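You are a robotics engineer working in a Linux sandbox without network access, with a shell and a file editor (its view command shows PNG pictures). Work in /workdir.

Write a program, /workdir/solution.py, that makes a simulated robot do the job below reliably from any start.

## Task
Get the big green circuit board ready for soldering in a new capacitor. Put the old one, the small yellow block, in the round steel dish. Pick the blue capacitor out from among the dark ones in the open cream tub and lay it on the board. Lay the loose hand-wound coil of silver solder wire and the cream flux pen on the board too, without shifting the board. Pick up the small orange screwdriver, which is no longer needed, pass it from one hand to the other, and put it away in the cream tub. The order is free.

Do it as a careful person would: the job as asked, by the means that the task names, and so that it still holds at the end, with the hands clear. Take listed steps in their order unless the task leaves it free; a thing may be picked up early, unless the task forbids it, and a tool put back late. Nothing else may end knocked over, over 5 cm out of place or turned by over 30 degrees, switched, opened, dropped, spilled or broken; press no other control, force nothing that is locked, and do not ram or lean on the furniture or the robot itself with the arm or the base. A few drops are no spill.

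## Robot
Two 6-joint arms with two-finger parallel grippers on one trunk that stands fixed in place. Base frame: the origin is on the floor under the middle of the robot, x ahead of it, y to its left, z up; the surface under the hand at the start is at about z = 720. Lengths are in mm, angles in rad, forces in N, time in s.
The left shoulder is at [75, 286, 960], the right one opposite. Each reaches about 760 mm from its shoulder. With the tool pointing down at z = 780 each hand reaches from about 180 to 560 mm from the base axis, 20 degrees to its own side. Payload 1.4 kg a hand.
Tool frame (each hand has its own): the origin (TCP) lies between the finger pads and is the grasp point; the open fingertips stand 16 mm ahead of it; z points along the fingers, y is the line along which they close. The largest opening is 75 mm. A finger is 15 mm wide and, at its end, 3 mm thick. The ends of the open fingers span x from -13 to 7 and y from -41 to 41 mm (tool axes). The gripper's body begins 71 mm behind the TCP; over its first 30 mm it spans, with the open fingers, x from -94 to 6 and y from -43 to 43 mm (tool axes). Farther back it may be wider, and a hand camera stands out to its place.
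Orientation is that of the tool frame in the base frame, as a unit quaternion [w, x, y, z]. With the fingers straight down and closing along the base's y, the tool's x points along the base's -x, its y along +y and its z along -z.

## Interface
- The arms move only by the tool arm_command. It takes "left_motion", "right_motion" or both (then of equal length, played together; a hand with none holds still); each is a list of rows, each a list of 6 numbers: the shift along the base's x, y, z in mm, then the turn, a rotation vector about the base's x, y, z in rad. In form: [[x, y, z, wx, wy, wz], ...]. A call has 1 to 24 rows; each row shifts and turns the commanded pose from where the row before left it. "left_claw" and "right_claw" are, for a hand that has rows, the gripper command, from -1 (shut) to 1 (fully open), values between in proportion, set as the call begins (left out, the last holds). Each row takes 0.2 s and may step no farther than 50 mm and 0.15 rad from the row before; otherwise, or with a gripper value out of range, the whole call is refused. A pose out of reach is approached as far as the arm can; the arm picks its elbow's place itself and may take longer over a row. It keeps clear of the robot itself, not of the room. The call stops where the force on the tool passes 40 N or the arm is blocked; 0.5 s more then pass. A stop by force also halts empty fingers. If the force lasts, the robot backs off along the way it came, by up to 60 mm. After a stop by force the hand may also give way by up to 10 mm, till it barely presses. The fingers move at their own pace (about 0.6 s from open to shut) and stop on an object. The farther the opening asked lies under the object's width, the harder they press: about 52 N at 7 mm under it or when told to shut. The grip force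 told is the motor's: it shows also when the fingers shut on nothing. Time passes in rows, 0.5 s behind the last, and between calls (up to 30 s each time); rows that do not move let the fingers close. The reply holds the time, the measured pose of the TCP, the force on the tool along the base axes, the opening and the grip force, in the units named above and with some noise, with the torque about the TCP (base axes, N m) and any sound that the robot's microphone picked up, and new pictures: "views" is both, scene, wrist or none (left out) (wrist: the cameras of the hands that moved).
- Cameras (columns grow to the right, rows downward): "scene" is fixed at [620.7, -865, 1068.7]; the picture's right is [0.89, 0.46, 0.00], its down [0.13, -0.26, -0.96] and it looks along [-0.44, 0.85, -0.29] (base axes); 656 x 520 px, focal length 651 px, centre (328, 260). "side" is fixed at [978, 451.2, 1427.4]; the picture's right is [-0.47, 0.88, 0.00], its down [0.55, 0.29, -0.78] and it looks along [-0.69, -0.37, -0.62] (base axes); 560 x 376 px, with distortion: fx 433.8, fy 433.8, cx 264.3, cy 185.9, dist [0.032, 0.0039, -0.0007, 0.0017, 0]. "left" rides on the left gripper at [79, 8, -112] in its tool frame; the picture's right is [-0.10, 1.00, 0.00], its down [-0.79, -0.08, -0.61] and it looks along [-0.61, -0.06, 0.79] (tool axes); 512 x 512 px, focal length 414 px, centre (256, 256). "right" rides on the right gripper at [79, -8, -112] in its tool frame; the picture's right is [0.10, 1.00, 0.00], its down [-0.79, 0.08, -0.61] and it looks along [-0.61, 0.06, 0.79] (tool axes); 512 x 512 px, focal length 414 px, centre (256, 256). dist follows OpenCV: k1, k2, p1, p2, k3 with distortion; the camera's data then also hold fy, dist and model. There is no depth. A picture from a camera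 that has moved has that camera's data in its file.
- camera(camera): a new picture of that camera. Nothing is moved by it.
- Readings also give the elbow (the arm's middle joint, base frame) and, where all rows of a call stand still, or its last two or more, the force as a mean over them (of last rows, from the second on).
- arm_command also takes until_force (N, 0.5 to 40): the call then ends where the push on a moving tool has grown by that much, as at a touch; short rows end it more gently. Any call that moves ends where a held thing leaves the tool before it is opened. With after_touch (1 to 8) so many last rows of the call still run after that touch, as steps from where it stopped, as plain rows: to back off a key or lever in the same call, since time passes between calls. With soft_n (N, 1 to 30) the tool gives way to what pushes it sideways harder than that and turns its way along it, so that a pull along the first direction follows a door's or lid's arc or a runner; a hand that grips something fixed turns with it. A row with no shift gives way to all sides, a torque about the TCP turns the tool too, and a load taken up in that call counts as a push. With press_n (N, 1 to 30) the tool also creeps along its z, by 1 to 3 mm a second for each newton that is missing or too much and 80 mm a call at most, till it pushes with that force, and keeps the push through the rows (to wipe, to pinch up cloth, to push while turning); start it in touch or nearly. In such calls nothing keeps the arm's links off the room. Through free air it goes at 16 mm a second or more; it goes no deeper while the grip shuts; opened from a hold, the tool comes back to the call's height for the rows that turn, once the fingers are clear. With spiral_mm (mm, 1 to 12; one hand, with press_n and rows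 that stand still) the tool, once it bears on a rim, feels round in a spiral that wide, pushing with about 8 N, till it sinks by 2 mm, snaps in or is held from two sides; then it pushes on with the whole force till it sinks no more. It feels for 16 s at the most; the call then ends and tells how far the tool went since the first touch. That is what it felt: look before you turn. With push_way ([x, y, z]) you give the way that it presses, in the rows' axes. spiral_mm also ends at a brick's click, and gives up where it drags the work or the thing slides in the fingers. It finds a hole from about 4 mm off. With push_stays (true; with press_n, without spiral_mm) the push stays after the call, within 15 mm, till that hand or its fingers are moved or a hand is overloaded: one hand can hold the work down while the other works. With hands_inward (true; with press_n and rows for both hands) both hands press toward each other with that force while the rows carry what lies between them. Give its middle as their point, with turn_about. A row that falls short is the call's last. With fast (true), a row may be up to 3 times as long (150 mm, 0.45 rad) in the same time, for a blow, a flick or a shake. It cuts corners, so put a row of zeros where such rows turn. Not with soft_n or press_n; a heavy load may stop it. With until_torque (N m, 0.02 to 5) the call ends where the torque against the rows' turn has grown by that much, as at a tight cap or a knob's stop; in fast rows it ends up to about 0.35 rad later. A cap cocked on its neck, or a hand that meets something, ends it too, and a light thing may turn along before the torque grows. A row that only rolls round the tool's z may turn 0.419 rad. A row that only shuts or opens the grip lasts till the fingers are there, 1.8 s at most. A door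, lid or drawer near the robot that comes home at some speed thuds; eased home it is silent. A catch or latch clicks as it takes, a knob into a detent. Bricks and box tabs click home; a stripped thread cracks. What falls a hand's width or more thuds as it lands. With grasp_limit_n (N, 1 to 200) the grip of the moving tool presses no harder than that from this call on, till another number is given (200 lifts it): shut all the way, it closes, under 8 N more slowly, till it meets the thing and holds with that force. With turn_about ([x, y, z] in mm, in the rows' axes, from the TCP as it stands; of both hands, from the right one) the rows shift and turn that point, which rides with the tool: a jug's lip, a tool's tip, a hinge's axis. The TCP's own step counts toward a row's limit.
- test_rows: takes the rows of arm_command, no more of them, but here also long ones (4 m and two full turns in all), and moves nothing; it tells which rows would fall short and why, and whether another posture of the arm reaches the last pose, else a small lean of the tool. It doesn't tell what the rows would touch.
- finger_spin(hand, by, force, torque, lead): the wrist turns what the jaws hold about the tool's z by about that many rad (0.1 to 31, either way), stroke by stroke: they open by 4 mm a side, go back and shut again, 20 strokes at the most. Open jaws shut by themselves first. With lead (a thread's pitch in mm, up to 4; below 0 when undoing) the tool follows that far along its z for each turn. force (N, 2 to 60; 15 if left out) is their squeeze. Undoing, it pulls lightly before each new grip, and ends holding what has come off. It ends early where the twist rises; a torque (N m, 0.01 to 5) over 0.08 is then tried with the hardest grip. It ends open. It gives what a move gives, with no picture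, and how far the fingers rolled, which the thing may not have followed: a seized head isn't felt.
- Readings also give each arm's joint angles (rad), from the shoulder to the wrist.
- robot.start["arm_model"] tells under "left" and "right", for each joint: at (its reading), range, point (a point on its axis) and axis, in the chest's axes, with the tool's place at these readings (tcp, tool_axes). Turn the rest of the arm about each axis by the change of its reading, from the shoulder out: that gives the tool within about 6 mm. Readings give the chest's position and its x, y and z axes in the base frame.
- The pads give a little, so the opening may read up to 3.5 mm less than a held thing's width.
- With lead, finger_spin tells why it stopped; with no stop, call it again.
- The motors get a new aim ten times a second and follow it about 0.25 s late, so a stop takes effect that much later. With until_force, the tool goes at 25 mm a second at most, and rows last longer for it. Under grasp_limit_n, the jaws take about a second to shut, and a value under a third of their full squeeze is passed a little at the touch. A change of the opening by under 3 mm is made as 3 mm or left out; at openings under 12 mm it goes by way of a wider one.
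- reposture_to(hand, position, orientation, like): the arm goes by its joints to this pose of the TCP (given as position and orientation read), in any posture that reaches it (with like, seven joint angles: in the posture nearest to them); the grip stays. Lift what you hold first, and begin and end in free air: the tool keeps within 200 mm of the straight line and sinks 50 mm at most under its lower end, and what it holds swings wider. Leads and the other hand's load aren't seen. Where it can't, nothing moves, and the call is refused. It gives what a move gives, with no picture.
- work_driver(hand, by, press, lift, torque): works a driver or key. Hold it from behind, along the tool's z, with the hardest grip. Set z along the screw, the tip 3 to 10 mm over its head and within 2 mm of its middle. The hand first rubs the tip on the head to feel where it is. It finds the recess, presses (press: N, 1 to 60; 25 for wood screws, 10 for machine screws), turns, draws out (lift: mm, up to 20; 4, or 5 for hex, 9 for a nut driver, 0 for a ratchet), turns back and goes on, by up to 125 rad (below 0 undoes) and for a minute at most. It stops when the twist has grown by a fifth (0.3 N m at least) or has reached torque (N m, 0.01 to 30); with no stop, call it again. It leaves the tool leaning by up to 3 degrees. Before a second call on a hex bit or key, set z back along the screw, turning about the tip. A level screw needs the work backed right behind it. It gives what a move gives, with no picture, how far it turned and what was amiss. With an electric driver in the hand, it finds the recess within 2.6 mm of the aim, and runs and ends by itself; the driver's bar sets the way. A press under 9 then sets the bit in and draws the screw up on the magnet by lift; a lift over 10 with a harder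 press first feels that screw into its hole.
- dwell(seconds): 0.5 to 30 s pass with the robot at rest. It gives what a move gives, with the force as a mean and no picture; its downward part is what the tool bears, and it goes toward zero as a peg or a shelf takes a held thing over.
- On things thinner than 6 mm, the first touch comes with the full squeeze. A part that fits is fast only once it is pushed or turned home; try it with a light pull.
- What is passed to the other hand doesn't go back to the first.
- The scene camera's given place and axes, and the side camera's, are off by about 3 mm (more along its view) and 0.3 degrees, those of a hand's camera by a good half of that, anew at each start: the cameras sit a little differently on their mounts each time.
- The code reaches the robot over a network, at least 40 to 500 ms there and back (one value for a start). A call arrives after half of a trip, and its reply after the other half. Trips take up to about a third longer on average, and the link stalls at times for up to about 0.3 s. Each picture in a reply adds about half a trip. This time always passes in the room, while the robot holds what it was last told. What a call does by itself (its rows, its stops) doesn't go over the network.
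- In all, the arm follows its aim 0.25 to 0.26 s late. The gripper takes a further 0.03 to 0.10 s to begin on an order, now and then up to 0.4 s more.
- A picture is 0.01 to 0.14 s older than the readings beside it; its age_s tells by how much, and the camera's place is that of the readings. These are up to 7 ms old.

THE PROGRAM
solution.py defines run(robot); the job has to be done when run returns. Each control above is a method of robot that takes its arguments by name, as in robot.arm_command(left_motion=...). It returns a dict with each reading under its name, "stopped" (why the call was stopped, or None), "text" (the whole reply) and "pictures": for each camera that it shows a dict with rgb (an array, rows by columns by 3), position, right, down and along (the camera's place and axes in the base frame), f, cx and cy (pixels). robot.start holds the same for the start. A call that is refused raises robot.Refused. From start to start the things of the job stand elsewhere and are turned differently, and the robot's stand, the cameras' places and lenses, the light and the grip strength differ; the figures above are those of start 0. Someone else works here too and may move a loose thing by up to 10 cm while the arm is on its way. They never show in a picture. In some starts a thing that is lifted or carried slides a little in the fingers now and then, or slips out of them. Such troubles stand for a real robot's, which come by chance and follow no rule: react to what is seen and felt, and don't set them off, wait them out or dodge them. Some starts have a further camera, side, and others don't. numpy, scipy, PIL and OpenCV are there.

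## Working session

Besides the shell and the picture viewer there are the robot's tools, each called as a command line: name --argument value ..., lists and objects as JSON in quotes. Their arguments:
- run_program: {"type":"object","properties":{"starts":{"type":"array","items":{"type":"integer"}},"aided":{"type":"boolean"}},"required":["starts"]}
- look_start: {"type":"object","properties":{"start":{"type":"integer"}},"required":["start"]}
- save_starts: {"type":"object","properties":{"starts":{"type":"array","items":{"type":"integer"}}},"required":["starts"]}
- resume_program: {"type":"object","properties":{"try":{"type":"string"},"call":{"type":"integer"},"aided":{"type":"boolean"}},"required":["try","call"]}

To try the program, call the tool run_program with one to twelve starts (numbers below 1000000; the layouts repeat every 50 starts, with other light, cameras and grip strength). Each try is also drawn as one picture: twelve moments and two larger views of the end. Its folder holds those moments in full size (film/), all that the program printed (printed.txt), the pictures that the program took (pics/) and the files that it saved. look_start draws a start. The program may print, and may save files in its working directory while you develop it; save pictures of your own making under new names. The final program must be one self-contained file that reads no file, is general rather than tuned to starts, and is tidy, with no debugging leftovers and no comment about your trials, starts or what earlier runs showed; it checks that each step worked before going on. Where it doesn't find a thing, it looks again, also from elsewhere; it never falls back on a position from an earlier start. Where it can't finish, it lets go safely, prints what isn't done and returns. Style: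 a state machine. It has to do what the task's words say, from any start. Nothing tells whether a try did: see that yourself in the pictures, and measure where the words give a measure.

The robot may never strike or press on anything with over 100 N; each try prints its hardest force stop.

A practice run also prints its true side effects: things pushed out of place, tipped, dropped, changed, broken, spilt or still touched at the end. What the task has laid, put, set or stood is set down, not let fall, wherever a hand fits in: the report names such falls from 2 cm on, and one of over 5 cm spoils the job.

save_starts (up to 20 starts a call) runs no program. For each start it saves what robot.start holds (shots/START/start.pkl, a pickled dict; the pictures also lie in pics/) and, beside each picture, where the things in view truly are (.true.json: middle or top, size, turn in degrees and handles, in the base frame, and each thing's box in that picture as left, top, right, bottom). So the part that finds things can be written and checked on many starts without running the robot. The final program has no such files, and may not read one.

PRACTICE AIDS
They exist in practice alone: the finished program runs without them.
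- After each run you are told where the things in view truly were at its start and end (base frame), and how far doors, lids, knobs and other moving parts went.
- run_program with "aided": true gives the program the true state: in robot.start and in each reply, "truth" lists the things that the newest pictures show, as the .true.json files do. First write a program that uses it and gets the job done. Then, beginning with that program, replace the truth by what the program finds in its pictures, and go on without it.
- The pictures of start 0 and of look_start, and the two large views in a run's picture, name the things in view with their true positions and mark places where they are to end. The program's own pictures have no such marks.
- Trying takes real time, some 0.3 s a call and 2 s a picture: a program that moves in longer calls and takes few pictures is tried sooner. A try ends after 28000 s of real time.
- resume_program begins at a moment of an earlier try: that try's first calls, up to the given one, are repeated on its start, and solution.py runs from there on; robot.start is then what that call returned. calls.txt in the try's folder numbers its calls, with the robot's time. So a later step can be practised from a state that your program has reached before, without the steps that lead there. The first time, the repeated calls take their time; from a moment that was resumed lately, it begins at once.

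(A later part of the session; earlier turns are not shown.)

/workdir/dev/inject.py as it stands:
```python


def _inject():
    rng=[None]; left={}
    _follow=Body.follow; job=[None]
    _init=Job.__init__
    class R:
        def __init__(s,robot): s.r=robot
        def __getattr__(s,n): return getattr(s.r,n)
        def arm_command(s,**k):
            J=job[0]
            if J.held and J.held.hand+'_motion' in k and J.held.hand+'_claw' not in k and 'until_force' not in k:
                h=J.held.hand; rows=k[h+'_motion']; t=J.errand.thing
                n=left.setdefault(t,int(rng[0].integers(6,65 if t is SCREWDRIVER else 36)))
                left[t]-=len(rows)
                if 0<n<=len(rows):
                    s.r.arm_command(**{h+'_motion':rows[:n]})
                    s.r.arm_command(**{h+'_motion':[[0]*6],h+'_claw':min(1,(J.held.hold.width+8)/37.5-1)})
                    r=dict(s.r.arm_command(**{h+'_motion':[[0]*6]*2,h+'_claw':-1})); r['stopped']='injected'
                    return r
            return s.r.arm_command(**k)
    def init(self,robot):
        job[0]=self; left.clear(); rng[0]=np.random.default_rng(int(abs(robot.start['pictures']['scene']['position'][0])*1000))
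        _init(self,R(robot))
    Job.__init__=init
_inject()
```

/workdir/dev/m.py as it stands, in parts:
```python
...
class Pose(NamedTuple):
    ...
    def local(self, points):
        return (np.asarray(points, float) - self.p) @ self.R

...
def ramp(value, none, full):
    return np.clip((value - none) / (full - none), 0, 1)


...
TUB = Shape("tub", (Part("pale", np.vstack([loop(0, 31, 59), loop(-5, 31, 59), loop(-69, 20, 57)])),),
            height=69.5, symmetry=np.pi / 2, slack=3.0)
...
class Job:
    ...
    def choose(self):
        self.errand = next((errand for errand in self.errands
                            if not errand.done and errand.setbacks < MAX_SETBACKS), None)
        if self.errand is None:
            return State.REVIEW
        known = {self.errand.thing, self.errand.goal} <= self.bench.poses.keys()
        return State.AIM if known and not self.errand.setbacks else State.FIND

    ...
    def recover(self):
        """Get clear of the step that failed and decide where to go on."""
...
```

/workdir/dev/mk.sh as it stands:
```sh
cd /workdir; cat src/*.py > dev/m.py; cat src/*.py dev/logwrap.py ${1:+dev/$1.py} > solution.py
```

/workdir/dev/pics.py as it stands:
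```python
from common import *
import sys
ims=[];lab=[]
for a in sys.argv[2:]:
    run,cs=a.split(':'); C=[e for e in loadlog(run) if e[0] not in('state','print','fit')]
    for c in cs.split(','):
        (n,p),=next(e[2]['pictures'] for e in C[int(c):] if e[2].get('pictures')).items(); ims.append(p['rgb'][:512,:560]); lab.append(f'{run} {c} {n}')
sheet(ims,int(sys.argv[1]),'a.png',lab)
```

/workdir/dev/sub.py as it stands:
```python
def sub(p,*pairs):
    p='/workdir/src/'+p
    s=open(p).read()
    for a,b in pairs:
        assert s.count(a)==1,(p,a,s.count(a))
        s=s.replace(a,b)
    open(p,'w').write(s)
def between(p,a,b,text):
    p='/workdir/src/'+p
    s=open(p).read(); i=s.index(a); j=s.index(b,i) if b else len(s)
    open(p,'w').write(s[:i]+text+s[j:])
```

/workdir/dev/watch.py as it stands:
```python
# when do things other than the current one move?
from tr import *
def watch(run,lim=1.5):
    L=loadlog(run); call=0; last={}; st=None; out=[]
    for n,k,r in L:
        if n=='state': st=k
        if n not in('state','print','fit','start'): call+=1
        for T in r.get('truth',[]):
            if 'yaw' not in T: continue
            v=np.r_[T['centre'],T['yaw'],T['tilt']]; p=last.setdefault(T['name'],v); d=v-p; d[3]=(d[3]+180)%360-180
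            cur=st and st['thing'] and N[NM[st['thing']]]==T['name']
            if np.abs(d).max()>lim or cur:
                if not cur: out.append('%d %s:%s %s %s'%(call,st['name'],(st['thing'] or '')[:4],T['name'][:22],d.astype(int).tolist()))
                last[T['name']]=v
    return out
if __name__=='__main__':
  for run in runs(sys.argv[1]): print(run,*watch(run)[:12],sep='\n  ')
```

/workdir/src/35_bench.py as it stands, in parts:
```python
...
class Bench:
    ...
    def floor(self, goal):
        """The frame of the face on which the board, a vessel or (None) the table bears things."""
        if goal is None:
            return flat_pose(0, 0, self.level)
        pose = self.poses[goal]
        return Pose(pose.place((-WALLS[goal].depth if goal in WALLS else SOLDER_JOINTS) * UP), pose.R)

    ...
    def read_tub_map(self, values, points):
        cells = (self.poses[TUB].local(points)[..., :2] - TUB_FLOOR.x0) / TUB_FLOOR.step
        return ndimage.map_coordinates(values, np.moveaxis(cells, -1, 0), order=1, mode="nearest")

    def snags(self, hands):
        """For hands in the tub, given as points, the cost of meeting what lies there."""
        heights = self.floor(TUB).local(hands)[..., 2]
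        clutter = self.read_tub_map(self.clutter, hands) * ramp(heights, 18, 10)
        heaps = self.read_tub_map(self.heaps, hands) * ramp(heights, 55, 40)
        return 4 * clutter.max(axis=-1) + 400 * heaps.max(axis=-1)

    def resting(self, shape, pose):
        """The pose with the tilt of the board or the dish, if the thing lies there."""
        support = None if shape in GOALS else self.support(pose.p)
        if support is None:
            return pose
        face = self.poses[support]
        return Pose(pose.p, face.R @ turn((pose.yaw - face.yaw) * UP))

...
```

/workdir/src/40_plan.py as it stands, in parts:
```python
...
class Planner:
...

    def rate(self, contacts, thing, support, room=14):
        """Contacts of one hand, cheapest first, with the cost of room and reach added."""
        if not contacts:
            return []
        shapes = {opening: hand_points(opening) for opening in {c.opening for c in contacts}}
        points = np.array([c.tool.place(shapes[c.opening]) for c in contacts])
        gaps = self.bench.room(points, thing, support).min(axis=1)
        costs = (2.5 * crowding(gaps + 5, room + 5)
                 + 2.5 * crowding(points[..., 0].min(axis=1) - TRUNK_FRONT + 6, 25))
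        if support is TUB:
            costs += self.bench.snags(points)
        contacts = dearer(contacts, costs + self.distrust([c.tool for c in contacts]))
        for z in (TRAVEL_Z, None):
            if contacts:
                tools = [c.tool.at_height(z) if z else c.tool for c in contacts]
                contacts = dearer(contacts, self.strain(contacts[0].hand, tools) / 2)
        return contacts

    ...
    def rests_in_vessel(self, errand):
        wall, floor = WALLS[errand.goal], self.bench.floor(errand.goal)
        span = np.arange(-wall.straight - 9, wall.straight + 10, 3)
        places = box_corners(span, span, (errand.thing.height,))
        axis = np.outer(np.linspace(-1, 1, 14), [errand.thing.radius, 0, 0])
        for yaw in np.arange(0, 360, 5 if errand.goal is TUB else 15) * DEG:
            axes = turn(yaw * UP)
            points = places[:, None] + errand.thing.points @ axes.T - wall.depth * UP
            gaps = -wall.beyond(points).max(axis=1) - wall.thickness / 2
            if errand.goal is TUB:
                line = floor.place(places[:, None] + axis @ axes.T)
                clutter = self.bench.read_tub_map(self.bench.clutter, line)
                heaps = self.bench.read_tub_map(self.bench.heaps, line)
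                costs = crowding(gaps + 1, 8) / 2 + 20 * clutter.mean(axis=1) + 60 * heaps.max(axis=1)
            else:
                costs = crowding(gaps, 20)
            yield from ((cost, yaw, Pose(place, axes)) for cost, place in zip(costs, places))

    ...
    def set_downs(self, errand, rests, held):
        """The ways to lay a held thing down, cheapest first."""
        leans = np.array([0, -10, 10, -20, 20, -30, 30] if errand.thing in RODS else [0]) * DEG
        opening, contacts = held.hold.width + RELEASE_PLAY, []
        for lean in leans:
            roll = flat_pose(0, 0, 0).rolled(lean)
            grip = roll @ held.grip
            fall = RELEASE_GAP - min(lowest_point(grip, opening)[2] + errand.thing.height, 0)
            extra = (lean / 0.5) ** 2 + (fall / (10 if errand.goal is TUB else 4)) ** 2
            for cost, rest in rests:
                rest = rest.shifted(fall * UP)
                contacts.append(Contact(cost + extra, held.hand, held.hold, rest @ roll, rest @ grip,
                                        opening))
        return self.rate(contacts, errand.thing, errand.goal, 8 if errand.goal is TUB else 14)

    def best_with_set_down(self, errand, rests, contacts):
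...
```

```bash
cd /workdir/dev && python - <<'E'
from sub import *
between('35_bench.py','    def snags(','    def resting(','''    def snags(self, hands):
        """For hands in the tub, given as points: how far they meet clutter, and heaps."""
        heights = self.floor(TUB).local(hands)[..., 2]
        clutter = self.read_tub_map(self.clutter, hands) * ramp(heights, 18, 10)
        heaps = self.read_tub_map(self.heaps, hands) * ramp(heights, 60, 45)
        return np.column_stack([clutter.max(axis=1), heaps.max(axis=1)])

''')
sub('40_plan.py',
('''    def rate(self, contacts, thing, support, room=14):
        """Contacts of one hand, cheapest first, with the cost of room and reach added."""''','''    def rate(self, contacts, thing, support, room=14, snag_costs=(4, 40)):
        """Contacts of one hand, cheapest first, with the cost of room and reach added."""'''),
('costs += self.bench.snags(points)','costs += self.bench.snags(points) @ snag_costs'),
('''        return self.rate(contacts, errand.thing, errand.goal, 8 if errand.goal is TUB else 14)
''','''        if errand.goal is TUB:
            return self.rate(contacts, errand.thing, TUB, room=8, snag_costs=(1, 900))
        return self.rate(contacts, errand.thing, errand.goal)
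'''))
E
sh mk.sh inject; python t_plan.py 0 18 blu,scr > o2.txt & python t_plan.py 18 36 blu,scr > o3.txt; wait; cat o2.txt o3.txt | sed -e 's/@0>[^|]*//'
```

```text
0 l4.5[-138 10 0]| r12.5[18 10 0]@-14 -50>5.2[ 10 -47 15][-108 10 0] H43 R15 W7 13s
1 l3.9[-58 10 0]| r20.3[ 6 10 0]@-14 -50>12.9[-41 -41 15][-63 10 0] H31 R23 W6 12s
2 l4.6[-65 20 0]| r16.0[40 30 0]@-14 -50>8.4[ 9 -42 16][50 20 0] H43 R19 W6 14s
3 l2.9[-60 10 0]| r18.3[45 20 0]@-14 -50>11.7[-11 -35 18][-51 20 -10] H29 R17 W13 16s
4 l1.9[-21 25 0]| r17.0[ 49 -10 0]@-14 -50>6.5[ 54 -50 17][-151 10 -10] H46 R27 W5 14s
5 r3.9[37 20 0]| r14.5[51 20 0]@-14 -50>7.4[ 9 -45 15][-119 10 0] H41 R20 W7 14s
6 l3.5[64 20 0]| r12.2[-117 20 0]@-14 -50>4.8[ 6 -42 18][-92 20 -10] H40 R16 W7 14s
7 r4.1[144 25 0]| r19.9[118 -10 8]@-14 -50>7.7[ 54 -50 18][-167 20 10] H51 R27 W5 14s
8 l3.9[-71 10 0]| r17.3[ 5 10 0]@-50 -14>10.4[ 17 -55 18][-101 20 -10] H51 R84 W3 12s
9 l3.8[-69 10 0]| r21.3[-53 20 0]@-50 -14>14.6[32 2 18][-54 20 10] H10 R25 W7 12s
10 l3.2[-41 10 0]| r22.4[-5 20 0]@-50 -14>15.8[55 11 16][ 3 20 0] H15 R33 W-0 13s
11 l2.9[-54 25 0]| r21.1[-69 30 0]@-50 -14>11.5[ 14 -52 17][-85 10 10] H47 R80 W7 15s
12 l3.6[-38 20 0]| r12.5[42 20 0]@-14 -50>5.8[ 10 -47 18][-8 20 10] H39 R15 W8 15s
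13 l3.2[-51 20 0]| r15.2[58 20 0]@-14 -50>8.5[ 5 -37 18][-31 20 -10] H45 R19 W5 16s
14 l2.6[-40 25 0]| r20.6[-16 30 0]@-50 -14>13.4[53 14 15][14 10 0] H8 R21 W0 11s
15 l2.6[-141 25 0]| r18.6[79 20 0]@-14 -50>11.8[-11 -35 18][ 48 20 -10] H29 R17 W13 15s
16 l2.5[-144 25 0]| r13.1[-44 20 0]@-14 -50>5.9[ 9 -45 15][60 10 0] H41 R20 W7 11s
17 l3.3[-44 25 0]| r14.6[-97 20 0]@-14 -50>7.7[ 9 -45 18][-20 20 10] H37 R20 W9 15s
18 l3.4[-134 25 0]| r16.1[-41 10 0]@-14 -50>8.7[ -5 -44 15][60 10 0] H40 R21 W6 12s
19 l2.8[22 25 0]| r14.4[-98 20 0]@-14 -50>7.4[ 2 -40 18][-139 20 -10] H37 R18 W8 14s
20 l3.5[-95 25 0]| r16.0[-39 20 0]@-14 -50>8.8[ 52 -51 17][-125 10 10] H55 R86 W6 13s
21 l3.6[-143 20 0]| r15.3[84 10 8]@-14 -50>5.5[ 3 -45 18][-118 20 10] H35 R15 W9 17s
22 l3.4[-48 10 0]| r22.5[-30 20 0]@-50 -14>15.8[55 11 16][-3 20 0] H15 R33 W-0 18s
23 l2.9[-37 25 0]| r13.2[-43 20 0]@-14 -50>6.4[ 54 -50 18][12 20 10] H51 R27 W5 17s
24 r6.3[128 20 0]| r17.0[-96 30 0]@-14 -50>5.9[ 10 -47 18][-113 20 10] H39 R15 W8 16s
25 l3.1[35 25 0]| r12.3[-45 20 0]@-14 -50>5.1[ 10 -47 15][-116 10 0] H43 R15 W7 15s
26 l3.0[-134 25 0]| r13.9[19 20 0]@-14 -50>7.3[ 10 -47 18][-105 20 10] H39 R15 W8 13s
27 r2.6[124 25 0]| r24.7[-57 20 0]@-50 -14>18.0[58 11 18][-12 20 -10] H13 R36 W1 11s
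28 l2.6[-49 10 0]| r12.0[ 1 20 0]@-14 -50>4.9[ 10 -47 15][-20 10 0] H43 R15 W7 12s
29 l3.7[-49 10 0]| r14.4[ 2 20 0]@-14 -50>7.4[ 9 -45 15][-25 10 0] H41 R20 W7 13s
30 r4.5[134 30 0]| r21.2[110 -20 0]@-50 -14>8.9[ 52 -14 17][-172 10 10] H32 R18 W7 13s
31 l3.7[-123 10 0]| r20.8[89 0 0]@-14 -50>7.1[ 2 -40 18][-104 20 -10] H37 R18 W8 14s
32 l3.4[-57 25 0]| r12.0[-89 20 0]@-14 -50>5.1[ 10 -47 18][-27 20 10] H39 R15 W8 13s
33 l3.8[63 20 0]| r13.2[7 0 0]@-14 -50>5.4[ 7 -47 20][-87 20 -20] H36 R12 W8 13s
34 l2.7[39 25 0]| r14.8[12 20 0]@-14 -50>8.2[ 9 -42 16][63 20 0] H43 R19 W6 11s
35 l3.4[-62 10 0]| r15.1[-135 0 0]@-14 -50>6.3[ 2 -40 18][-43 20 -10] H37 R18 W8 14s
```

```bash
cd /workdir/dev && sed -i 's/int(rng\[0\].integers(6,65 if t is SCREWDRIVER else 36))/int(rng[0].integers(8,65 if t is SCREWDRIVER else 17 if t is NEW_CAPACITOR else 28))/' inject.py && sh mk.sh inject && grep -n "rng\[0\].integers" ../solution.py
```

```text
1813:                n=left.setdefault(t,int(rng[0].integers(8,65 if t is SCREWDRIVER else 17 if t is NEW_CAPACITOR else 28)))
```

run_program --starts '[10,12,20,21,23,27,30]' --aided true

```text
start 10: the program ran to its end; ended at 689 s after 379 calls; force stops 0; side effects: solder loop was dropped, not set down; hand coil of solder was let fall 9 cm into its place; picture: runs/016_start10/film.png
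truly, at the start (base frame, mm): yellow film capacitor middle [424.0, -195.0, 727.0], turned 115.0 degrees; steel dish middle [546.0, -166.0, 744.0], turned 29.0 degrees; blue film capacitor middle [332.0, 43.0, 752.0], turned -41.0 degrees; green circuit board middle [378.0, 324.0, 731.0], turned -172.0 degrees; hand coil of solder middle [541.0, 397.0, 728.0], turned -75.0 degrees; flux pen middle [378.0, -303.0, 728.0], turned 150.0 degrees; orange screwdriver middle [357.0, -380.0, 726.0], turned 175.0 degrees; open parts tub middle [366.0, 16.0, 755.0], turned -82.0 degrees; black one-point-five microfarad capacitor middle [353.0, -25.0, 730.0], turned 9.0 degrees; brown four microfarad capacitor middle [410.0, 59.0, 755.0], turned -9.0 degrees; black eight microfarad capacitor middle [322.0, 35.0, 733.0], turned -81.0 degrees; black one microfarad capacitor middle [417.0, 10.0, 752.0], turned 1.0 degrees; black point-three microfarad capacitor middle [362.0, 46.0, 732.0], turned -79.0 degrees; brown five microfarad capacitor middle [409.0, 50.0, 734.0], turned -1.0 degrees; black two microfarad capacitor middle [421.0, 7.0, 733.0], turned 4.0 degrees; black wire offcut middle [523.0, -164.0, 726.0]
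truly, at the end (base frame, mm): yellow film capacitor middle [547.0, -165.0, 735.0], turned 175.0 degrees; steel dish middle [546.0, -166.0, 744.0], turned 29.0 degrees; blue film capacitor middle [379.0, 346.0, 755.0], turned 26.0 degrees; green circuit board middle [379.0, 321.0, 731.0], turned -173.0 degrees; hand coil of solder middle [383.0, 391.0, 745.0], turned -50.0 degrees; flux pen middle [391.0, 247.0, 760.0], turned 85.0 degrees; orange screwdriver middle [383.0, -46.0, 729.0], turned 12.0 degrees; open parts tub middle [366.0, 14.0, 755.0], turned -81.0 degrees; forty-seven ohm resistor middle [550.0, 593.0, 725.0], turned -82.0 degrees; copper wire coil middle [646.0, 436.0, 775.0], turned -72.0 degrees; green nine-volt battery middle [620.0, 598.0, 728.0], turned -100.0 degrees; rusty flat file middle [615.0, -344.0, 726.0], turned 164.0 degrees; grey wire coil middle [652.0, 388.0, 775.0], turned -63.0 degrees; grey cable hank middle [648.0, 414.0, 749.0], turned -73.0 degrees; board brush middle [609.0, 665.0, 728.0], turned 2.0 degrees; grey wire offcut middle [666.0, -451.0, 725.0]
truly, parts that move: solder pump button slides from 0 (shut) to 3 (open) mm: -0 at the start, -0 to -0 on the way, -0 at the end; long-nose pliers handle turns from 0 (shut) to 32 (open) degrees: -0 at the start, -0 to -0 on the way, 0 at the end; wire strippers handle turns from 0 (shut) to 32 (open) degrees: -0 at the start, -0 to -0 on the way, -0 at the end
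7 ['yellow capacitor: it has slipped from the fingers', 'yellow capacitor: it is no longer where it was', 'coil of solder: it has slipped from the fingers', 'blue capacitor: it has slipped from the fingers', 'flux pen: it has slipped from the fingers', 'flux pen: the hand met something above its place']

start 12: the program ran to its end; ended at 514 s after 296 calls; force stops 0; side effects: none; picture: runs/016_start12/film.png
truly, at the start (base frame, mm): yellow film capacitor middle [462.0, -360.0, 727.0], turned -165.0 degrees; steel dish middle [563.0, -230.0, 744.0], turned 74.0 degrees; blue film capacitor middle [376.0, -120.0, 752.0], turned 142.0 degrees; green circuit board middle [372.0, 201.0, 731.0], turned 0.0 degrees; hand coil of solder middle [543.0, 344.0, 728.0], turned 83.0 degrees; flux pen middle [406.0, -371.0, 728.0], turned 95.0 degrees; orange screwdriver middle [420.0, -520.0, 726.0], turned -138.0 degrees; open parts tub middle [340.0, -95.0, 755.0], turned 102.0 degrees; brown four microfarad capacitor middle [299.0, -141.0, 755.0], turned 174.0 degrees; black one microfarad capacitor middle [289.0, -92.0, 752.0], turned -176.0 degrees; black two microfarad capacitor middle [285.0, -89.0, 733.0], turned -173.0 degrees; brown five microfarad capacitor middle [299.0, -131.0, 734.0], turned -178.0 degrees; black one-point-five microfarad capacitor middle [351.0, -53.0, 730.0], turned -168.0 degrees; black point-three microfarad capacitor middle [346.0, -125.0, 732.0], turned 104.0 degrees; black eight microfarad capacitor middle [385.0, -112.0, 733.0], turned 102.0 degrees; black wire offcut middle [523.0, -264.0, 726.0]
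truly, at the end (base frame, mm): yellow film capacitor middle [567.0, -227.0, 735.0], turned -164.0 degrees; steel dish middle [563.0, -230.0, 744.0], turned 74.0 degrees; blue film capacitor middle [364.0, 211.0, 756.0], turned -174.0 degrees; green circuit board middle [369.0, 207.0, 731.0], turned -6.0 degrees; hand coil of solder middle [387.0, 311.0, 759.0], turned 62.0 degrees; flux pen middle [403.0, 125.0, 750.0], turned -101.0 degrees; orange screwdriver middle [331.0, -76.0, 740.0], turned -179.0 degrees; open parts tub middle [341.0, -95.0, 755.0], turned 101.0 degrees; forty-seven ohm resistor middle [550.0, 493.0, 725.0], turned -82.0 degrees; rusty flat file middle [615.0, -444.0, 726.0], turned 164.0 degrees; black wire offcut middle [522.0, -263.0, 726.0]; red screwdriver middle [713.0, -418.0, 736.0], turned -6.0 degrees; green nine-volt battery middle [620.0, 498.0, 728.0], turned -100.0 degrees; board brush middle [609.0, 565.0, 728.0], turned 2.0 degrees; brown four microfarad capacitor middle [299.0, -141.0, 755.0], turned 174.0 degrees; brown five microfarad capacitor middle [300.0, -131.0, 734.0], turned -178.0 degrees
truly, parts that move: long-nose pliers handle turns from 0 (shut) to 32 (open) degrees: -0 at the start, -0 to -0 on the way, -0 at the end; solder pump button slides from 0 (shut) to 3 (open) mm: -0 at the start, -0 to -0 on the way, -0 at the end; solder pump plunger slides from 0 (shut) to 32 (open) mm: -0 at the start, -0 to -0 on the way, -0 at the end; wire strippers handle turns from 0 (shut) to 32 (open) degrees: -0 at the start, -0 to -0 on the way, -0 at the end
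4 ['yellow capacitor: it has slipped from the fingers', 'coil of solder: it has slipped from the fingers', 'blue capacitor: it has slipped from the fingers', 'flux pen: it has slipped from the fingers']

start 20: the program ran to its end; ended at 930 s after 441 calls; force stops 0; side effects: cap blue was dropped, not set down; blue film capacitor was let fall 5 cm into its place; picture: runs/016_start20/film.png
truly, at the start (base frame, mm): yellow film capacitor middle [394.0, -340.0, 727.0], turned 57.0 degrees; steel dish middle [507.0, -252.0, 744.0], turned -75.0 degrees; blue film capacitor middle [288.0, -87.0, 752.0], turned 85.0 degrees; green circuit board middle [263.0, 325.0, 731.0], turned -175.0 degrees; hand coil of solder middle [501.0, 241.0, 728.0], turned -95.0 degrees; flux pen middle [309.0, -281.0, 728.0], turned 100.0 degrees; orange screwdriver middle [380.0, -427.0, 726.0], turned -39.0 degrees; open parts tub middle [289.0, -43.0, 755.0], turned 45.0 degrees; black one microfarad capacitor middle [264.0, 1.0, 752.0], turned 127.0 degrees; brown four microfarad capacitor middle [228.0, -33.0, 755.0], turned 117.0 degrees; black eight microfarad capacitor middle [300.0, -90.0, 733.0], turned 45.0 degrees; black two microfarad capacitor middle [264.0, 6.0, 733.0], turned 130.0 degrees; black point-three microfarad capacitor middle [267.0, -64.0, 732.0], turned 47.0 degrees; brown five microfarad capacitor middle [236.0, -29.0, 734.0], turned 125.0 degrees; black one-point-five microfarad capacitor middle [330.0, -30.0, 730.0], turned 135.0 degrees; black wire offcut middle [473.0, -264.0, 726.0]
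truly, at the end (base frame, mm): yellow film capacitor middle [507.0, -250.0, 735.0], turned -61.0 degrees; steel dish middle [507.0, -252.0, 744.0], turned -75.0 degrees; blue film capacitor middle [295.0, -27.0, 745.0], turned -20.0 degrees; green circuit board middle [263.0, 325.0, 731.0], turned -175.0 degrees; hand coil of solder middle [280.0, 424.0, 743.0], turned 2.0 degrees; flux pen middle [257.0, 238.0, 762.0], turned 82.0 degrees; orange screwdriver middle [335.0, -83.0, 729.0], turned -128.0 degrees; open parts tub middle [289.0, -44.0, 755.0], turned 45.0 degrees; forty-seven ohm resistor middle [500.0, 493.0, 725.0], turned -82.0 degrees; rusty flat file middle [565.0, -444.0, 726.0], turned 164.0 degrees; green nine-volt battery middle [570.0, 498.0, 728.0], turned -100.0 degrees; board brush middle [559.0, 565.0, 728.0], turned 2.0 degrees; red screwdriver middle [663.0, -418.0, 736.0], turned -6.0 degrees; black wire offcut middle [473.0, -264.0, 726.0]; copper wire coil middle [596.0, 336.0, 775.0], turned -72.0 degrees; grey wire offcut middle [616.0, -551.0, 725.0]
truly, parts that move: long-nose pliers handle turns from 0 (shut) to 32 (open) degrees: -0 at the start, -0 to -0 on the way, -0 at the end; wire strippers handle turns from 0 (shut) to 32 (open) degrees: -0 at the start, -0 to -0 on the way, -0 at the end; solder pump button slides from 0 (shut) to 3 (open) mm: -0 at the start, -0 to -0 on the way, -0 at the end; crocodile clip jaw turns from 0 (shut) to 24 (open) degrees: -0 at the start, -0 to -0 on the way, -0 at the end; solder pump plunger slides from 0 (shut) to 32 (open) mm: -0 at the start, -0 to -0 on the way, -0 at the end
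12 ['yellow capacitor: it has slipped from the fingers', 'coil of solder: it has slipped from the fingers', 'blue capacitor: it has slipped from the fingers', 'blue capacitor: the fingers met something above it', 'blue capacitor: the fingers did not close on it', 'flux pen: it has slipped from the fingers']

start 21: the program ran to its end; ended at 761 s after 441 calls; force stops 0; side effects: small driver on the floor; picture: runs/016_start21/film.png
truly, at the start (base frame, mm): yellow film capacitor middle [411.0, -413.0, 727.0], turned -11.0 degrees; steel dish middle [512.0, -221.0, 745.0], turned -33.0 degrees; blue film capacitor middle [292.0, -117.0, 752.0], turned 37.0 degrees; green circuit board middle [331.0, 207.0, 731.0], turned -177.0 degrees; hand coil of solder middle [512.0, 257.0, 728.0], turned 89.0 degrees; flux pen middle [315.0, -270.0, 728.0], turned -53.0 degrees; orange screwdriver middle [216.0, -363.0, 726.0], turned -96.0 degrees; open parts tub middle [325.0, -89.0, 755.0], turned -3.0 degrees; brown four microfarad capacitor middle [292.0, -37.0, 755.0], turned 69.0 degrees; black one microfarad capacitor middle [341.0, -40.0, 752.0], turned 79.0 degrees; brown five microfarad capacitor middle [300.0, -40.0, 734.0], turned 77.0 degrees; black two microfarad capacitor middle [345.0, -37.0, 733.0], turned 82.0 degrees; black point-three microfarad capacitor middle [294.0, -87.0, 732.0], turned -1.0 degrees; black eight microfarad capacitor middle [298.0, -128.0, 733.0], turned -3.0 degrees; black one-point-five microfarad capacitor middle [362.0, -110.0, 730.0], turned 87.0 degrees; black wire offcut middle [473.0, -264.0, 726.0]
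truly, at the end (base frame, mm): yellow film capacitor middle [511.0, -219.0, 735.0], turned -5.0 degrees; steel dish middle [512.0, -221.0, 744.0], turned -33.0 degrees; blue film capacitor middle [332.0, 231.0, 754.0], turned -3.0 degrees; green circuit board middle [331.0, 207.0, 731.0], turned -177.0 degrees; hand coil of solder middle [348.0, 318.0, 742.0], turned 25.0 degrees; flux pen middle [328.0, 121.0, 761.0], turned 77.0 degrees; orange screwdriver middle [47.0, -866.0, 6.0], turned -111.0 degrees; open parts tub middle [325.0, -89.0, 755.0], turned -3.0 degrees; rusty flat file middle [565.0, -444.0, 726.0], turned 164.0 degrees; red screwdriver middle [663.0, -418.0, 736.0], turned -6.0 degrees; black wire offcut middle [473.0, -264.0, 726.0]; copper wire coil middle [596.0, 336.0, 775.0], turned -72.0 degrees; grey wire offcut middle [617.0, -551.0, 725.0]; terminal strip middle [627.0, -430.0, 730.0], turned -85.0 degrees; grey cable hank middle [598.0, 314.0, 749.0], turned -73.0 degrees; wire strippers middle [646.0, -509.0, 732.0], turned -62.0 degrees
truly, parts that move: long-nose pliers handle turns from 0 (shut) to 32 (open) degrees: -0 at the start, -0 to -0 on the way, -0 at the end; wire strippers handle turns from 0 (shut) to 32 (open) degrees: -0 at the start, -0 to -0 on the way, -0 at the end; solder pump button slides from 0 (shut) to 3 (open) mm: -0 at the start, -0 to -0 on the way, -0 at the end; crocodile clip jaw turns from 0 (shut) to 24 (open) degrees: -0 at the start, -0 to -0 on the way, -0 at the end
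12 ['yellow capacitor: it has slipped from the fingers', 'coil of solder: it has slipped from the fingers', 'blue capacitor: it has slipped from the fingers', 'flux pen: it has slipped from the fingers', 'screwdriver: it has slipped from the fingers', 'screwdriver: the screwdriver is not in sight']

start 23: the program ran to its end; ended at 643 s after 322 calls; force stops 0; side effects: none; picture: runs/016_start23/film.png
truly, at the start (base frame, mm): yellow film capacitor middle [383.0, -205.0, 727.0], turned -157.0 degrees; steel dish middle [518.0, -169.0, 745.0], turned 91.0 degrees; blue film capacitor middle [351.0, -80.0, 752.0], turned 143.0 degrees; green circuit board middle [263.0, 332.0, 731.0], turned 177.0 degrees; hand coil of solder middle [484.0, 344.0, 728.0], turned -55.0 degrees; flux pen middle [362.0, -274.0, 728.0], turned -171.0 degrees; orange screwdriver middle [302.0, -364.0, 726.0], turned 137.0 degrees; open parts tub middle [315.0, -56.0, 755.0], turned 102.0 degrees; brown four microfarad capacitor middle [274.0, -102.0, 755.0], turned 175.0 degrees; black one microfarad capacitor middle [264.0, -53.0, 752.0], turned -175.0 degrees; brown five microfarad capacitor middle [274.0, -93.0, 734.0], turned -177.0 degrees; black point-three microfarad capacitor middle [321.0, -86.0, 732.0], turned 105.0 degrees; black eight microfarad capacitor middle [360.0, -72.0, 733.0], turned 103.0 degrees; black two microfarad capacitor middle [260.0, -50.0, 733.0], turned -172.0 degrees; black one-point-five microfarad capacitor middle [326.0, -14.0, 730.0], turned -167.0 degrees; black wire offcut middle [473.0, -214.0, 726.0]
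truly, at the end (base frame, mm): yellow film capacitor middle [517.0, -168.0, 736.0], turned -163.0 degrees; steel dish middle [518.0, -170.0, 745.0], turned 90.0 degrees; blue film capacitor middle [263.0, 339.0, 756.0], turned -105.0 degrees; green circuit board middle [263.0, 332.0, 731.0], turned 177.0 degrees; hand coil of solder middle [284.0, 445.0, 742.0], turned 52.0 degrees; flux pen middle [257.0, 245.0, 761.0], turned -105.0 degrees; orange screwdriver middle [307.0, -38.0, 740.0], turned -178.0 degrees; open parts tub middle [315.0, -56.0, 755.0], turned 102.0 degrees; forty-seven ohm resistor middle [500.0, 543.0, 725.0], turned -82.0 degrees; rusty flat file middle [565.0, -394.0, 726.0], turned 164.0 degrees; copper wire coil middle [596.0, 386.0, 775.0], turned -72.0 degrees; board brush middle [559.0, 615.0, 728.0], turned 2.0 degrees; red screwdriver middle [663.0, -368.0, 736.0], turned -6.0 degrees; grey cable hank middle [598.0, 364.0, 749.0], turned -73.0 degrees; grey wire coil middle [602.0, 338.0, 775.0], turned -63.0 degrees; grey wire offcut middle [616.0, -501.0, 725.0]
truly, parts that move: long-nose pliers handle turns from 0 (shut) to 32 (open) degrees: -0 at the start, -0 to -0 on the way, -0 at the end; wire strippers handle turns from 0 (shut) to 32 (open) degrees: -0 at the start, -0 to -0 on the way, -0 at the end; solder pump button slides from 0 (shut) to 3 (open) mm: -0 at the start, -0 to -0 on the way, -0 at the end; solder pump plunger slides from 0 (shut) to 32 (open) mm: -0 at the start, -0 to -0 on the way, -0 at the end
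5 ['yellow capacitor: it has slipped from the fingers', 'coil of solder: it has slipped from the fingers', 'blue capacitor: it has slipped from the fingers', 'flux pen: it has slipped from the fingers', 'screwdriver: it has slipped from the fingers']

start 27: the program ran to its end; ended at 1148 s after 576 calls; force stops 0; side effects: small driver was dropped, not set down; orange screwdriver was let fall 8 cm into its place; picture: runs/016_start27/film.png
truly, at the start (base frame, mm): yellow film capacitor middle [398.0, -227.0, 727.0], turned -104.0 degrees; steel dish middle [568.0, -188.0, 744.0], turned 8.0 degrees; blue film capacitor middle [310.0, -56.0, 752.0], turned -56.0 degrees; green circuit board middle [342.0, 227.0, 731.0], turned -16.0 degrees; hand coil of solder middle [541.0, 304.0, 728.0], turned -90.0 degrees; flux pen middle [283.0, -249.0, 728.0], turned 141.0 degrees; orange screwdriver middle [261.0, -396.0, 726.0], turned 123.0 degrees; open parts tub middle [336.0, -91.0, 755.0], turned -97.0 degrees; black one microfarad capacitor middle [384.0, -110.0, 752.0], turned -14.0 degrees; black one-point-five microfarad capacitor middle [313.0, -127.0, 730.0], turned -6.0 degrees; black two microfarad capacitor middle [386.0, -114.0, 733.0], turned -11.0 degrees; brown four microfarad capacitor middle [390.0, -61.0, 755.0], turned -24.0 degrees; brown five microfarad capacitor middle [386.0, -69.0, 734.0], turned -16.0 degrees; black eight microfarad capacitor middle [298.0, -61.0, 733.0], turned -96.0 degrees; black point-three microfarad capacitor middle [340.0, -60.0, 732.0], turned -94.0 degrees; black wire offcut middle [523.0, -214.0, 726.0]
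truly, at the end (base frame, mm): yellow film capacitor middle [584.0, -199.0, 738.0], turned -165.0 degrees; steel dish middle [568.0, -188.0, 744.0], turned 8.0 degrees; blue film capacitor middle [339.0, -390.0, 742.0], turned 132.0 degrees; green circuit board middle [341.0, 224.0, 731.0], turned -17.0 degrees; hand coil of solder middle [347.0, 297.0, 756.0], turned -128.0 degrees; flux pen middle [314.0, 151.0, 749.0], turned -132.0 degrees; orange screwdriver middle [329.0, -92.0, 743.0], turned 110.0 degrees; open parts tub middle [336.0, -91.0, 755.0], turned -96.0 degrees; forty-seven ohm resistor middle [550.0, 543.0, 725.0], turned -82.0 degrees; rusty flat file middle [615.0, -394.0, 726.0], turned 164.0 degrees; green nine-volt battery middle [620.0, 548.0, 728.0], turned -100.0 degrees; red screwdriver middle [713.0, -368.0, 736.0], turned -6.0 degrees; board brush middle [609.0, 615.0, 728.0], turned 2.0 degrees; black wire offcut middle [523.0, -214.0, 726.0]; grey wire offcut middle [667.0, -501.0, 725.0]; black one-point-five microfarad capacitor middle [311.0, -128.0, 730.0], turned -5.0 degrees
truly, parts that move: long-nose pliers handle turns from 0 (shut) to 32 (open) degrees: -0 at the start, -0 to -0 on the way, -0 at the end; wire strippers handle turns from 0 (shut) to 32 (open) degrees: -0 at the start, -0 to -0 on the way, -0 at the end; solder pump button slides from 0 (shut) to 3 (open) mm: -0 at the start, -0 to -0 on the way, -0 at the end; crocodile clip jaw turns from 0 (shut) to 24 (open) degrees: -0 at the start, -0 to -0 on the way, -0 at the end
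28 ['yellow capacitor: it has slipped from the fingers', 'yellow capacitor: no hand can take it and bring it to its place', 'coil of solder: it has slipped from the fingers', 'blue capacitor: it has slipped from the fingers', 'blue capacitor: it is no longer where it was', 'blue capacitor: it has shifted']

start 30: the program ran to its end; ended at 840 s after 385 calls; force stops 1, the hardest at 40 N; side effects: cap blue was dropped, not set down; blue film capacitor was let fall 11 cm into its place; picture: runs/016_start30/film.png
truly, at the start (base frame, mm): yellow film capacitor middle [385.0, -265.0, 727.0], turned 36.0 degrees; steel dish middle [557.0, -226.0, 744.0], turned 45.0 degrees; blue film capacitor middle [264.0, -69.0, 752.0], turned -46.0 degrees; green circuit board middle [339.0, 221.0, 731.0], turned 174.0 degrees; hand coil of solder middle [529.0, 380.0, 728.0], turned 93.0 degrees; flux pen middle [233.0, -338.0, 728.0], turned 89.0 degrees; orange screwdriver middle [328.0, -448.0, 726.0], turned -70.0 degrees; open parts tub middle [296.0, -99.0, 755.0], turned -87.0 degrees; black one microfarad capacitor middle [346.0, -110.0, 752.0], turned -4.0 degrees; black one-point-five microfarad capacitor middle [279.0, -139.0, 730.0], turned 4.0 degrees; brown four microfarad capacitor middle [344.0, -60.0, 755.0], turned -14.0 degrees; black two microfarad capacitor middle [349.0, -113.0, 733.0], turned -1.0 degrees; black point-three microfarad capacitor middle [295.0, -68.0, 732.0], turned -84.0 degrees; black eight microfarad capacitor middle [254.0, -76.0, 733.0], turned -86.0 degrees; brown five microfarad capacitor middle [342.0, -69.0, 734.0], turned -6.0 degrees; black wire offcut middle [523.0, -264.0, 726.0]
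truly, at the end (base frame, mm): yellow film capacitor middle [557.0, -226.0, 735.0], turned 46.0 degrees; steel dish middle [557.0, -226.0, 744.0], turned 45.0 degrees; blue film capacitor middle [335.0, 15.0, 729.0], turned -124.0 degrees; green circuit board middle [339.0, 221.0, 731.0], turned 174.0 degrees; hand coil of solder middle [327.0, 318.0, 745.0], turned 149.0 degrees; flux pen middle [333.0, 139.0, 761.0], turned -122.0 degrees; orange screwdriver middle [306.0, -165.0, 729.0], turned 3.0 degrees; open parts tub middle [298.0, -109.0, 755.0], turned -88.0 degrees; forty-seven ohm resistor middle [550.0, 493.0, 725.0], turned -82.0 degrees; rusty flat file middle [615.0, -444.0, 726.0], turned 164.0 degrees; black wire offcut middle [523.0, -264.0, 726.0]; green nine-volt battery middle [620.0, 498.0, 728.0], turned -100.0 degrees; board brush middle [609.0, 565.0, 728.0], turned 2.0 degrees; red screwdriver middle [713.0, -418.0, 736.0], turned -6.0 degrees; black one-point-five microfarad capacitor middle [281.0, -147.0, 730.0], turned 3.0 degrees; black one microfarad capacitor middle [348.0, -120.0, 752.0], turned -6.0 degrees
truly, parts that move: long-nose pliers handle turns from 0 (shut) to 32 (open) degrees: -0 at the start, -0 to -0 on the way, -0 at the end; wire strippers handle turns from 0 (shut) to 32 (open) degrees: -0 at the start, -0 to -0 on the way, -0 at the end; solder pump button slides from 0 (shut) to 3 (open) mm: -0 at the start, -0 to -0 on the way, -0 at the end
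12 ['yellow capacitor: it has slipped from the fingers', 'coil of solder: it has slipped from the fingers', 'blue capacitor: it has slipped from the fingers', 'blue capacitor: the hand is held back on its way', 'blue capacitor: it is no longer where it was', 'blue capacitor: it has shifted']
```

```bash
cd /workdir/dev && cat > brief.sh <<'E'
python tr.py $1 | sed -e 's/recover@[0-9]*//; s/choose@[0-9]* //' | tr '\n' ' ' | sed -E 's/!! [a-z ]*: /!/g; s/ from the fingers//g; s/the fingers //g; s/(lift|carry|set_down|sound|pass_over)@[0-9]* //g; s/ and bring it to its place//g; s/it (is|has) //g; s/  +/ /g'; echo; echo
E
for s in 10 20 27 30; do sh brief.sh 016_start$s; done; python watch.py '016*' | grep -E "^016|board|tub"
```

```text
survey@0 aim:yell@21 grasp@27 !slipped find:yell@36 aim:yell@45 !no longer where it was find:yell@52 aim:yell@62 grasp@67 check@84 aim:coil@90 grasp@99 !slipped find:coil@110 aim:coil@121 grasp@130 !slipped find:coil@138 aim:coil@169 grasp@177 check@194 aim:blue@199 grasp@203 !slipped find:blue@213 aim:blue@224 grasp@230 check@246 aim:flux@251 grasp@256 !slipped find:flux@267 aim:flux@274 grasp@280 !the hand met something above its place check@309 aim:scre@317 grasp@322 check@353 review@359 finish@378 

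survey@0 aim:yell@21 grasp@26 !slipped find:yell@37 aim:yell@44 grasp@48 check@65 aim:coil@71 grasp@81 !slipped find:coil@91 aim:coil@99 grasp@109 check@127 aim:blue@132 grasp@137 !slipped find:blue@147 aim:blue@160 grasp@166 !slipped find:blue@173 aim:blue@186 grasp@192 !met something above it find:blue@197 aim:blue@213 grasp@219 !met something above it find:blue@223 aim:blue@239 grasp@245 !met something above it find:blue@249 aim:blue@265 grasp@271 !met something above it find:blue@275 aim:blue@291 grasp@297 !did not close on it aim:flux@303 grasp@312 !slipped find:flux@322 aim:flux@330 grasp@334 check@352 aim:scre@357 grasp@362 !slipped find:scre@373 aim:scre@380 grasp@384 check@415 review@426 finish@440 !! Not done: laying the blue capacitor down at the circuit board. 

survey@0 aim:yell@21 grasp@26 !slipped find:yell@37 aim:yell@48 !no hand can take it find:yell@48 aim:yell@59 !no hand can take it find:yell@59 aim:yell@70 !no hand can take it find:yell@70 aim:yell@81 !no hand can take it find:yell@81 aim:yell@92 !no hand can take it find:yell@92 aim:yell@103 !no hand can take it aim:coil@103 grasp@112 !slipped find:coil@123 aim:coil@134 grasp@143 check@159 aim:blue@164 grasp@169 !slipped find:blue@180 aim:blue@191 !no longer where it was find:blue@198 aim:blue@213 !shifted find:blue@220 aim:blue@235 !no longer where it was find:blue@242 aim:blue@257 !no longer where it was find:blue@264 aim:blue@279 grasp@283 !the hand met something above its place !the hand met something above its place recover@308 !the hand met something above its place recover@318 put_aside@319 let_down@323 aim:flux@325 grasp@332 !slipped find:flux@343 aim:flux@354 !no longer where it was find:flux@361 aim:flux@376 grasp@380 check@397 aim:scre@403 grasp@408 !slipped find:scre@431 aim:scre@444 !shifted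 find:scre@452 aim:scre@468 !shifted find:scre@475 aim:scre@491 !shifted find:scre@498 aim:scre@514 !shifted find:scre@521 aim:scre@537 !shifted find:scre@544 aim:scre@559 !shifted review@566 finish@575 !! Not done: laying the yellow capacitor down at the steel dish. !! Not done: laying the blue capacitor down at the circuit board. !! Not done: laying the screwdriver down at the tub. 

survey@0 aim:yell@21 grasp@26 !slipped find:yell@36 aim:yell@44 grasp@48 check@65 aim:coil@71 grasp@79 !slipped find:coil@90 aim:coil@97 grasp@105 check@122 aim:blue@127 grasp@132 !slipped find:blue@142 aim:blue@151 !the hand is held back on its way find:blue@156 aim:blue@167 !no longer where it was find:blue@174 aim:blue@184 !shifted find:blue@190 aim:blue@200 !shifted find:blue@206 aim:blue@216 !shifted find:blue@222 aim:blue@232 !shifted aim:flux@238 grasp@246 !slipped find:flux@255 aim:flux@264 grasp@268 check@286 aim:scre@291 grasp@296 !slipped find:scre@320 aim:scre@328 grasp@335 check@362 review@368 finish@384 !! Not done: laying the blue capacitor down at the circuit board. 

016_start10
016_start12
  111 sound:coil green circuit board [-6, 6, 2, -8, -1]
  112 grasp:coil green circuit board [1, 0, -2, 0, 1]
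  231 set_down:flux green circuit board [2, 0, 0, 2, 0]
016_start20
016_start21
016_start23
016_start27
  143 sound:coil green circuit board [0, 1, 2, -1, -2]
  144 grasp:coil green circuit board [0, 0, -2, 0, 2]
  147 grasp:coil green circuit board [1, 1, 2, 0, -1]
  148 lift:coil green circuit board [0, -1, -2, 0, 1]
  299 recover:blue green circuit board [-2, -4, 0, 0, 0]
016_start30
  154 aim:blue open parts tub [2, -5, -1, -2, 0]
  157 find:blue open parts tub [1, -2, 1, -1, 0]
```

```bash
cd /workdir/dev && python pics.py 5 016_start10:177,194 016_start20:166,192 016_start27:198,283,295,451 016_start30:150,173; python tr.py 016_start10 176 196 | grep -v fit | cut -c1-100| awk '/==/||/^1(8[0-6]|9[2-5])/'; python tr.py 016_start12 107 114 | cut -c1-100; python tr.py 016_start30 151 155 | cut -c1-100
```

```text
== grasp coil of solder (400 437 751)
180 l 4 (-1 -1 -11) uf -> (400.4 437.1 753.2) F (-0 0 4) w71.3  T(405 431 744)
181 l 2 (0 0 0)  -> (401.9 438.8 752.9) F (1 1 4) w48.1  T(406 433 743)
== lift coil of solder None
182 l 4 (8 4 25)  -> (401.4 438.6 765.2) F (2 0 -2) w48.1  T(405 432 755)
183 l 3 (0 0 21)  -> (400.7 438.4 784.9) F (-2 -1 -3) w48.1  T(404 432 775)
184 l 5 (0 -0 34)  -> (402.1 439.2 819.6) F (2 -0 -3) w48.1  T(405 432 810)
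185 l 3 (-1 -0 16)  -> (402.5 439.3 834.8) F (-0 -0 -3) w48.1  T(405 433 825)
== carry coil of solder None
186 l 14 (-42 -21 -5)  -> (362.5 418.9 836.5) F (4 1 0) w48.1  T(369 412 827)
== set_down coil of solder (361 419 762)
192 l 4 (-0 0 -14) uf -> (361.0 417.7 772.5) F (-3 0 4) w48.1  T(368 410 763)
193 l 4 (0 1 -11) uf -> (360.4 418.5 761.1) F (1 -0 1) w48.1  T(368 410 751)
194 l 2 (0 0 0)  -> (361.1 418.9 761.2) F (1 0 1) w57.1  T(368 410 745)
== check coil of solder (361 419 762)
195 l 3 (6 1 22)  -> (361.2 418.6 775.1) F (0 1 -2) w57.1  T(368 410 745)
107 l 6 (-3 -1 -18) uf -> (421.3 317.5 811.2) F (-0 0 3) w71.0  T(439 316 764)
108 l 5 (0 0 -15) uf -> (421.4 317.4 795.0) F (-0 0 2) w71.0  T(439 316 764)
109 l 5 (0 -0 -17) uf -> (421.7 317.1 779.0) F (1 0 2) w71.0  T(439 316 764)
110 l 3 (2 0 -5) uf -> (421.0 317.0 775.6) F (-3 0 5) w71.0  T(439 316 764)
111 l 3 (-0 0 -6) uf -> (425.2 317.2 773.8) F (-2 0 4) w71.0  T(448 314 760)
== grasp coil of solder (436 316 774)
112 l 10 (18 -2 40) uf -> (435.3 315.2 795.9) F (-3 0 -2) w71.0  T(449 311 764)
113 l 6 (-6 2 -23) uf -> (435.6 316.1 784.5) F (2 -0 2) w71.0  T(449 311 764)
114 l 4 (-0 -1 -11) uf -> (434.6 315.9 775.7) F (-3 0 4) w71.0  T(449 311 763)
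151 cam left T(335 15 729) -124 t0
   fit blue capacitor 3 (332.2 17.4 730.4) 55 0.74 1.25
   fit blue capacitor 3 (326.7 21.6 738.5) 150 0.60 1.27
   fit blue capacitor 18 (332.2 17.4 730.4) 55 0.00 0.00
   fit blue capacitor 3 (332.0 17.4 730.7) 55 0.74 1.25
== aim blue capacitor None
152 l 10 (27 -18 -54)  -> (331.6 13.2 841.5) F (-0 0 2) w75.1  T(335 15 729)
153 l 2 (0 0 0)  -> (330.7 14.0 840.5) F (0 -0 1) w59.9  T(335 15 729)
154 l 12 (-1 2 -56) uf -> (336.2 8.3 805.8) F (-3 4 10) w59.8  T(335 15 729)
155 l 9 (-2 2 -6) uf -> (336.1 7.1 805.4) F (-1 3 13) w59.8  T(335 15 729)
```

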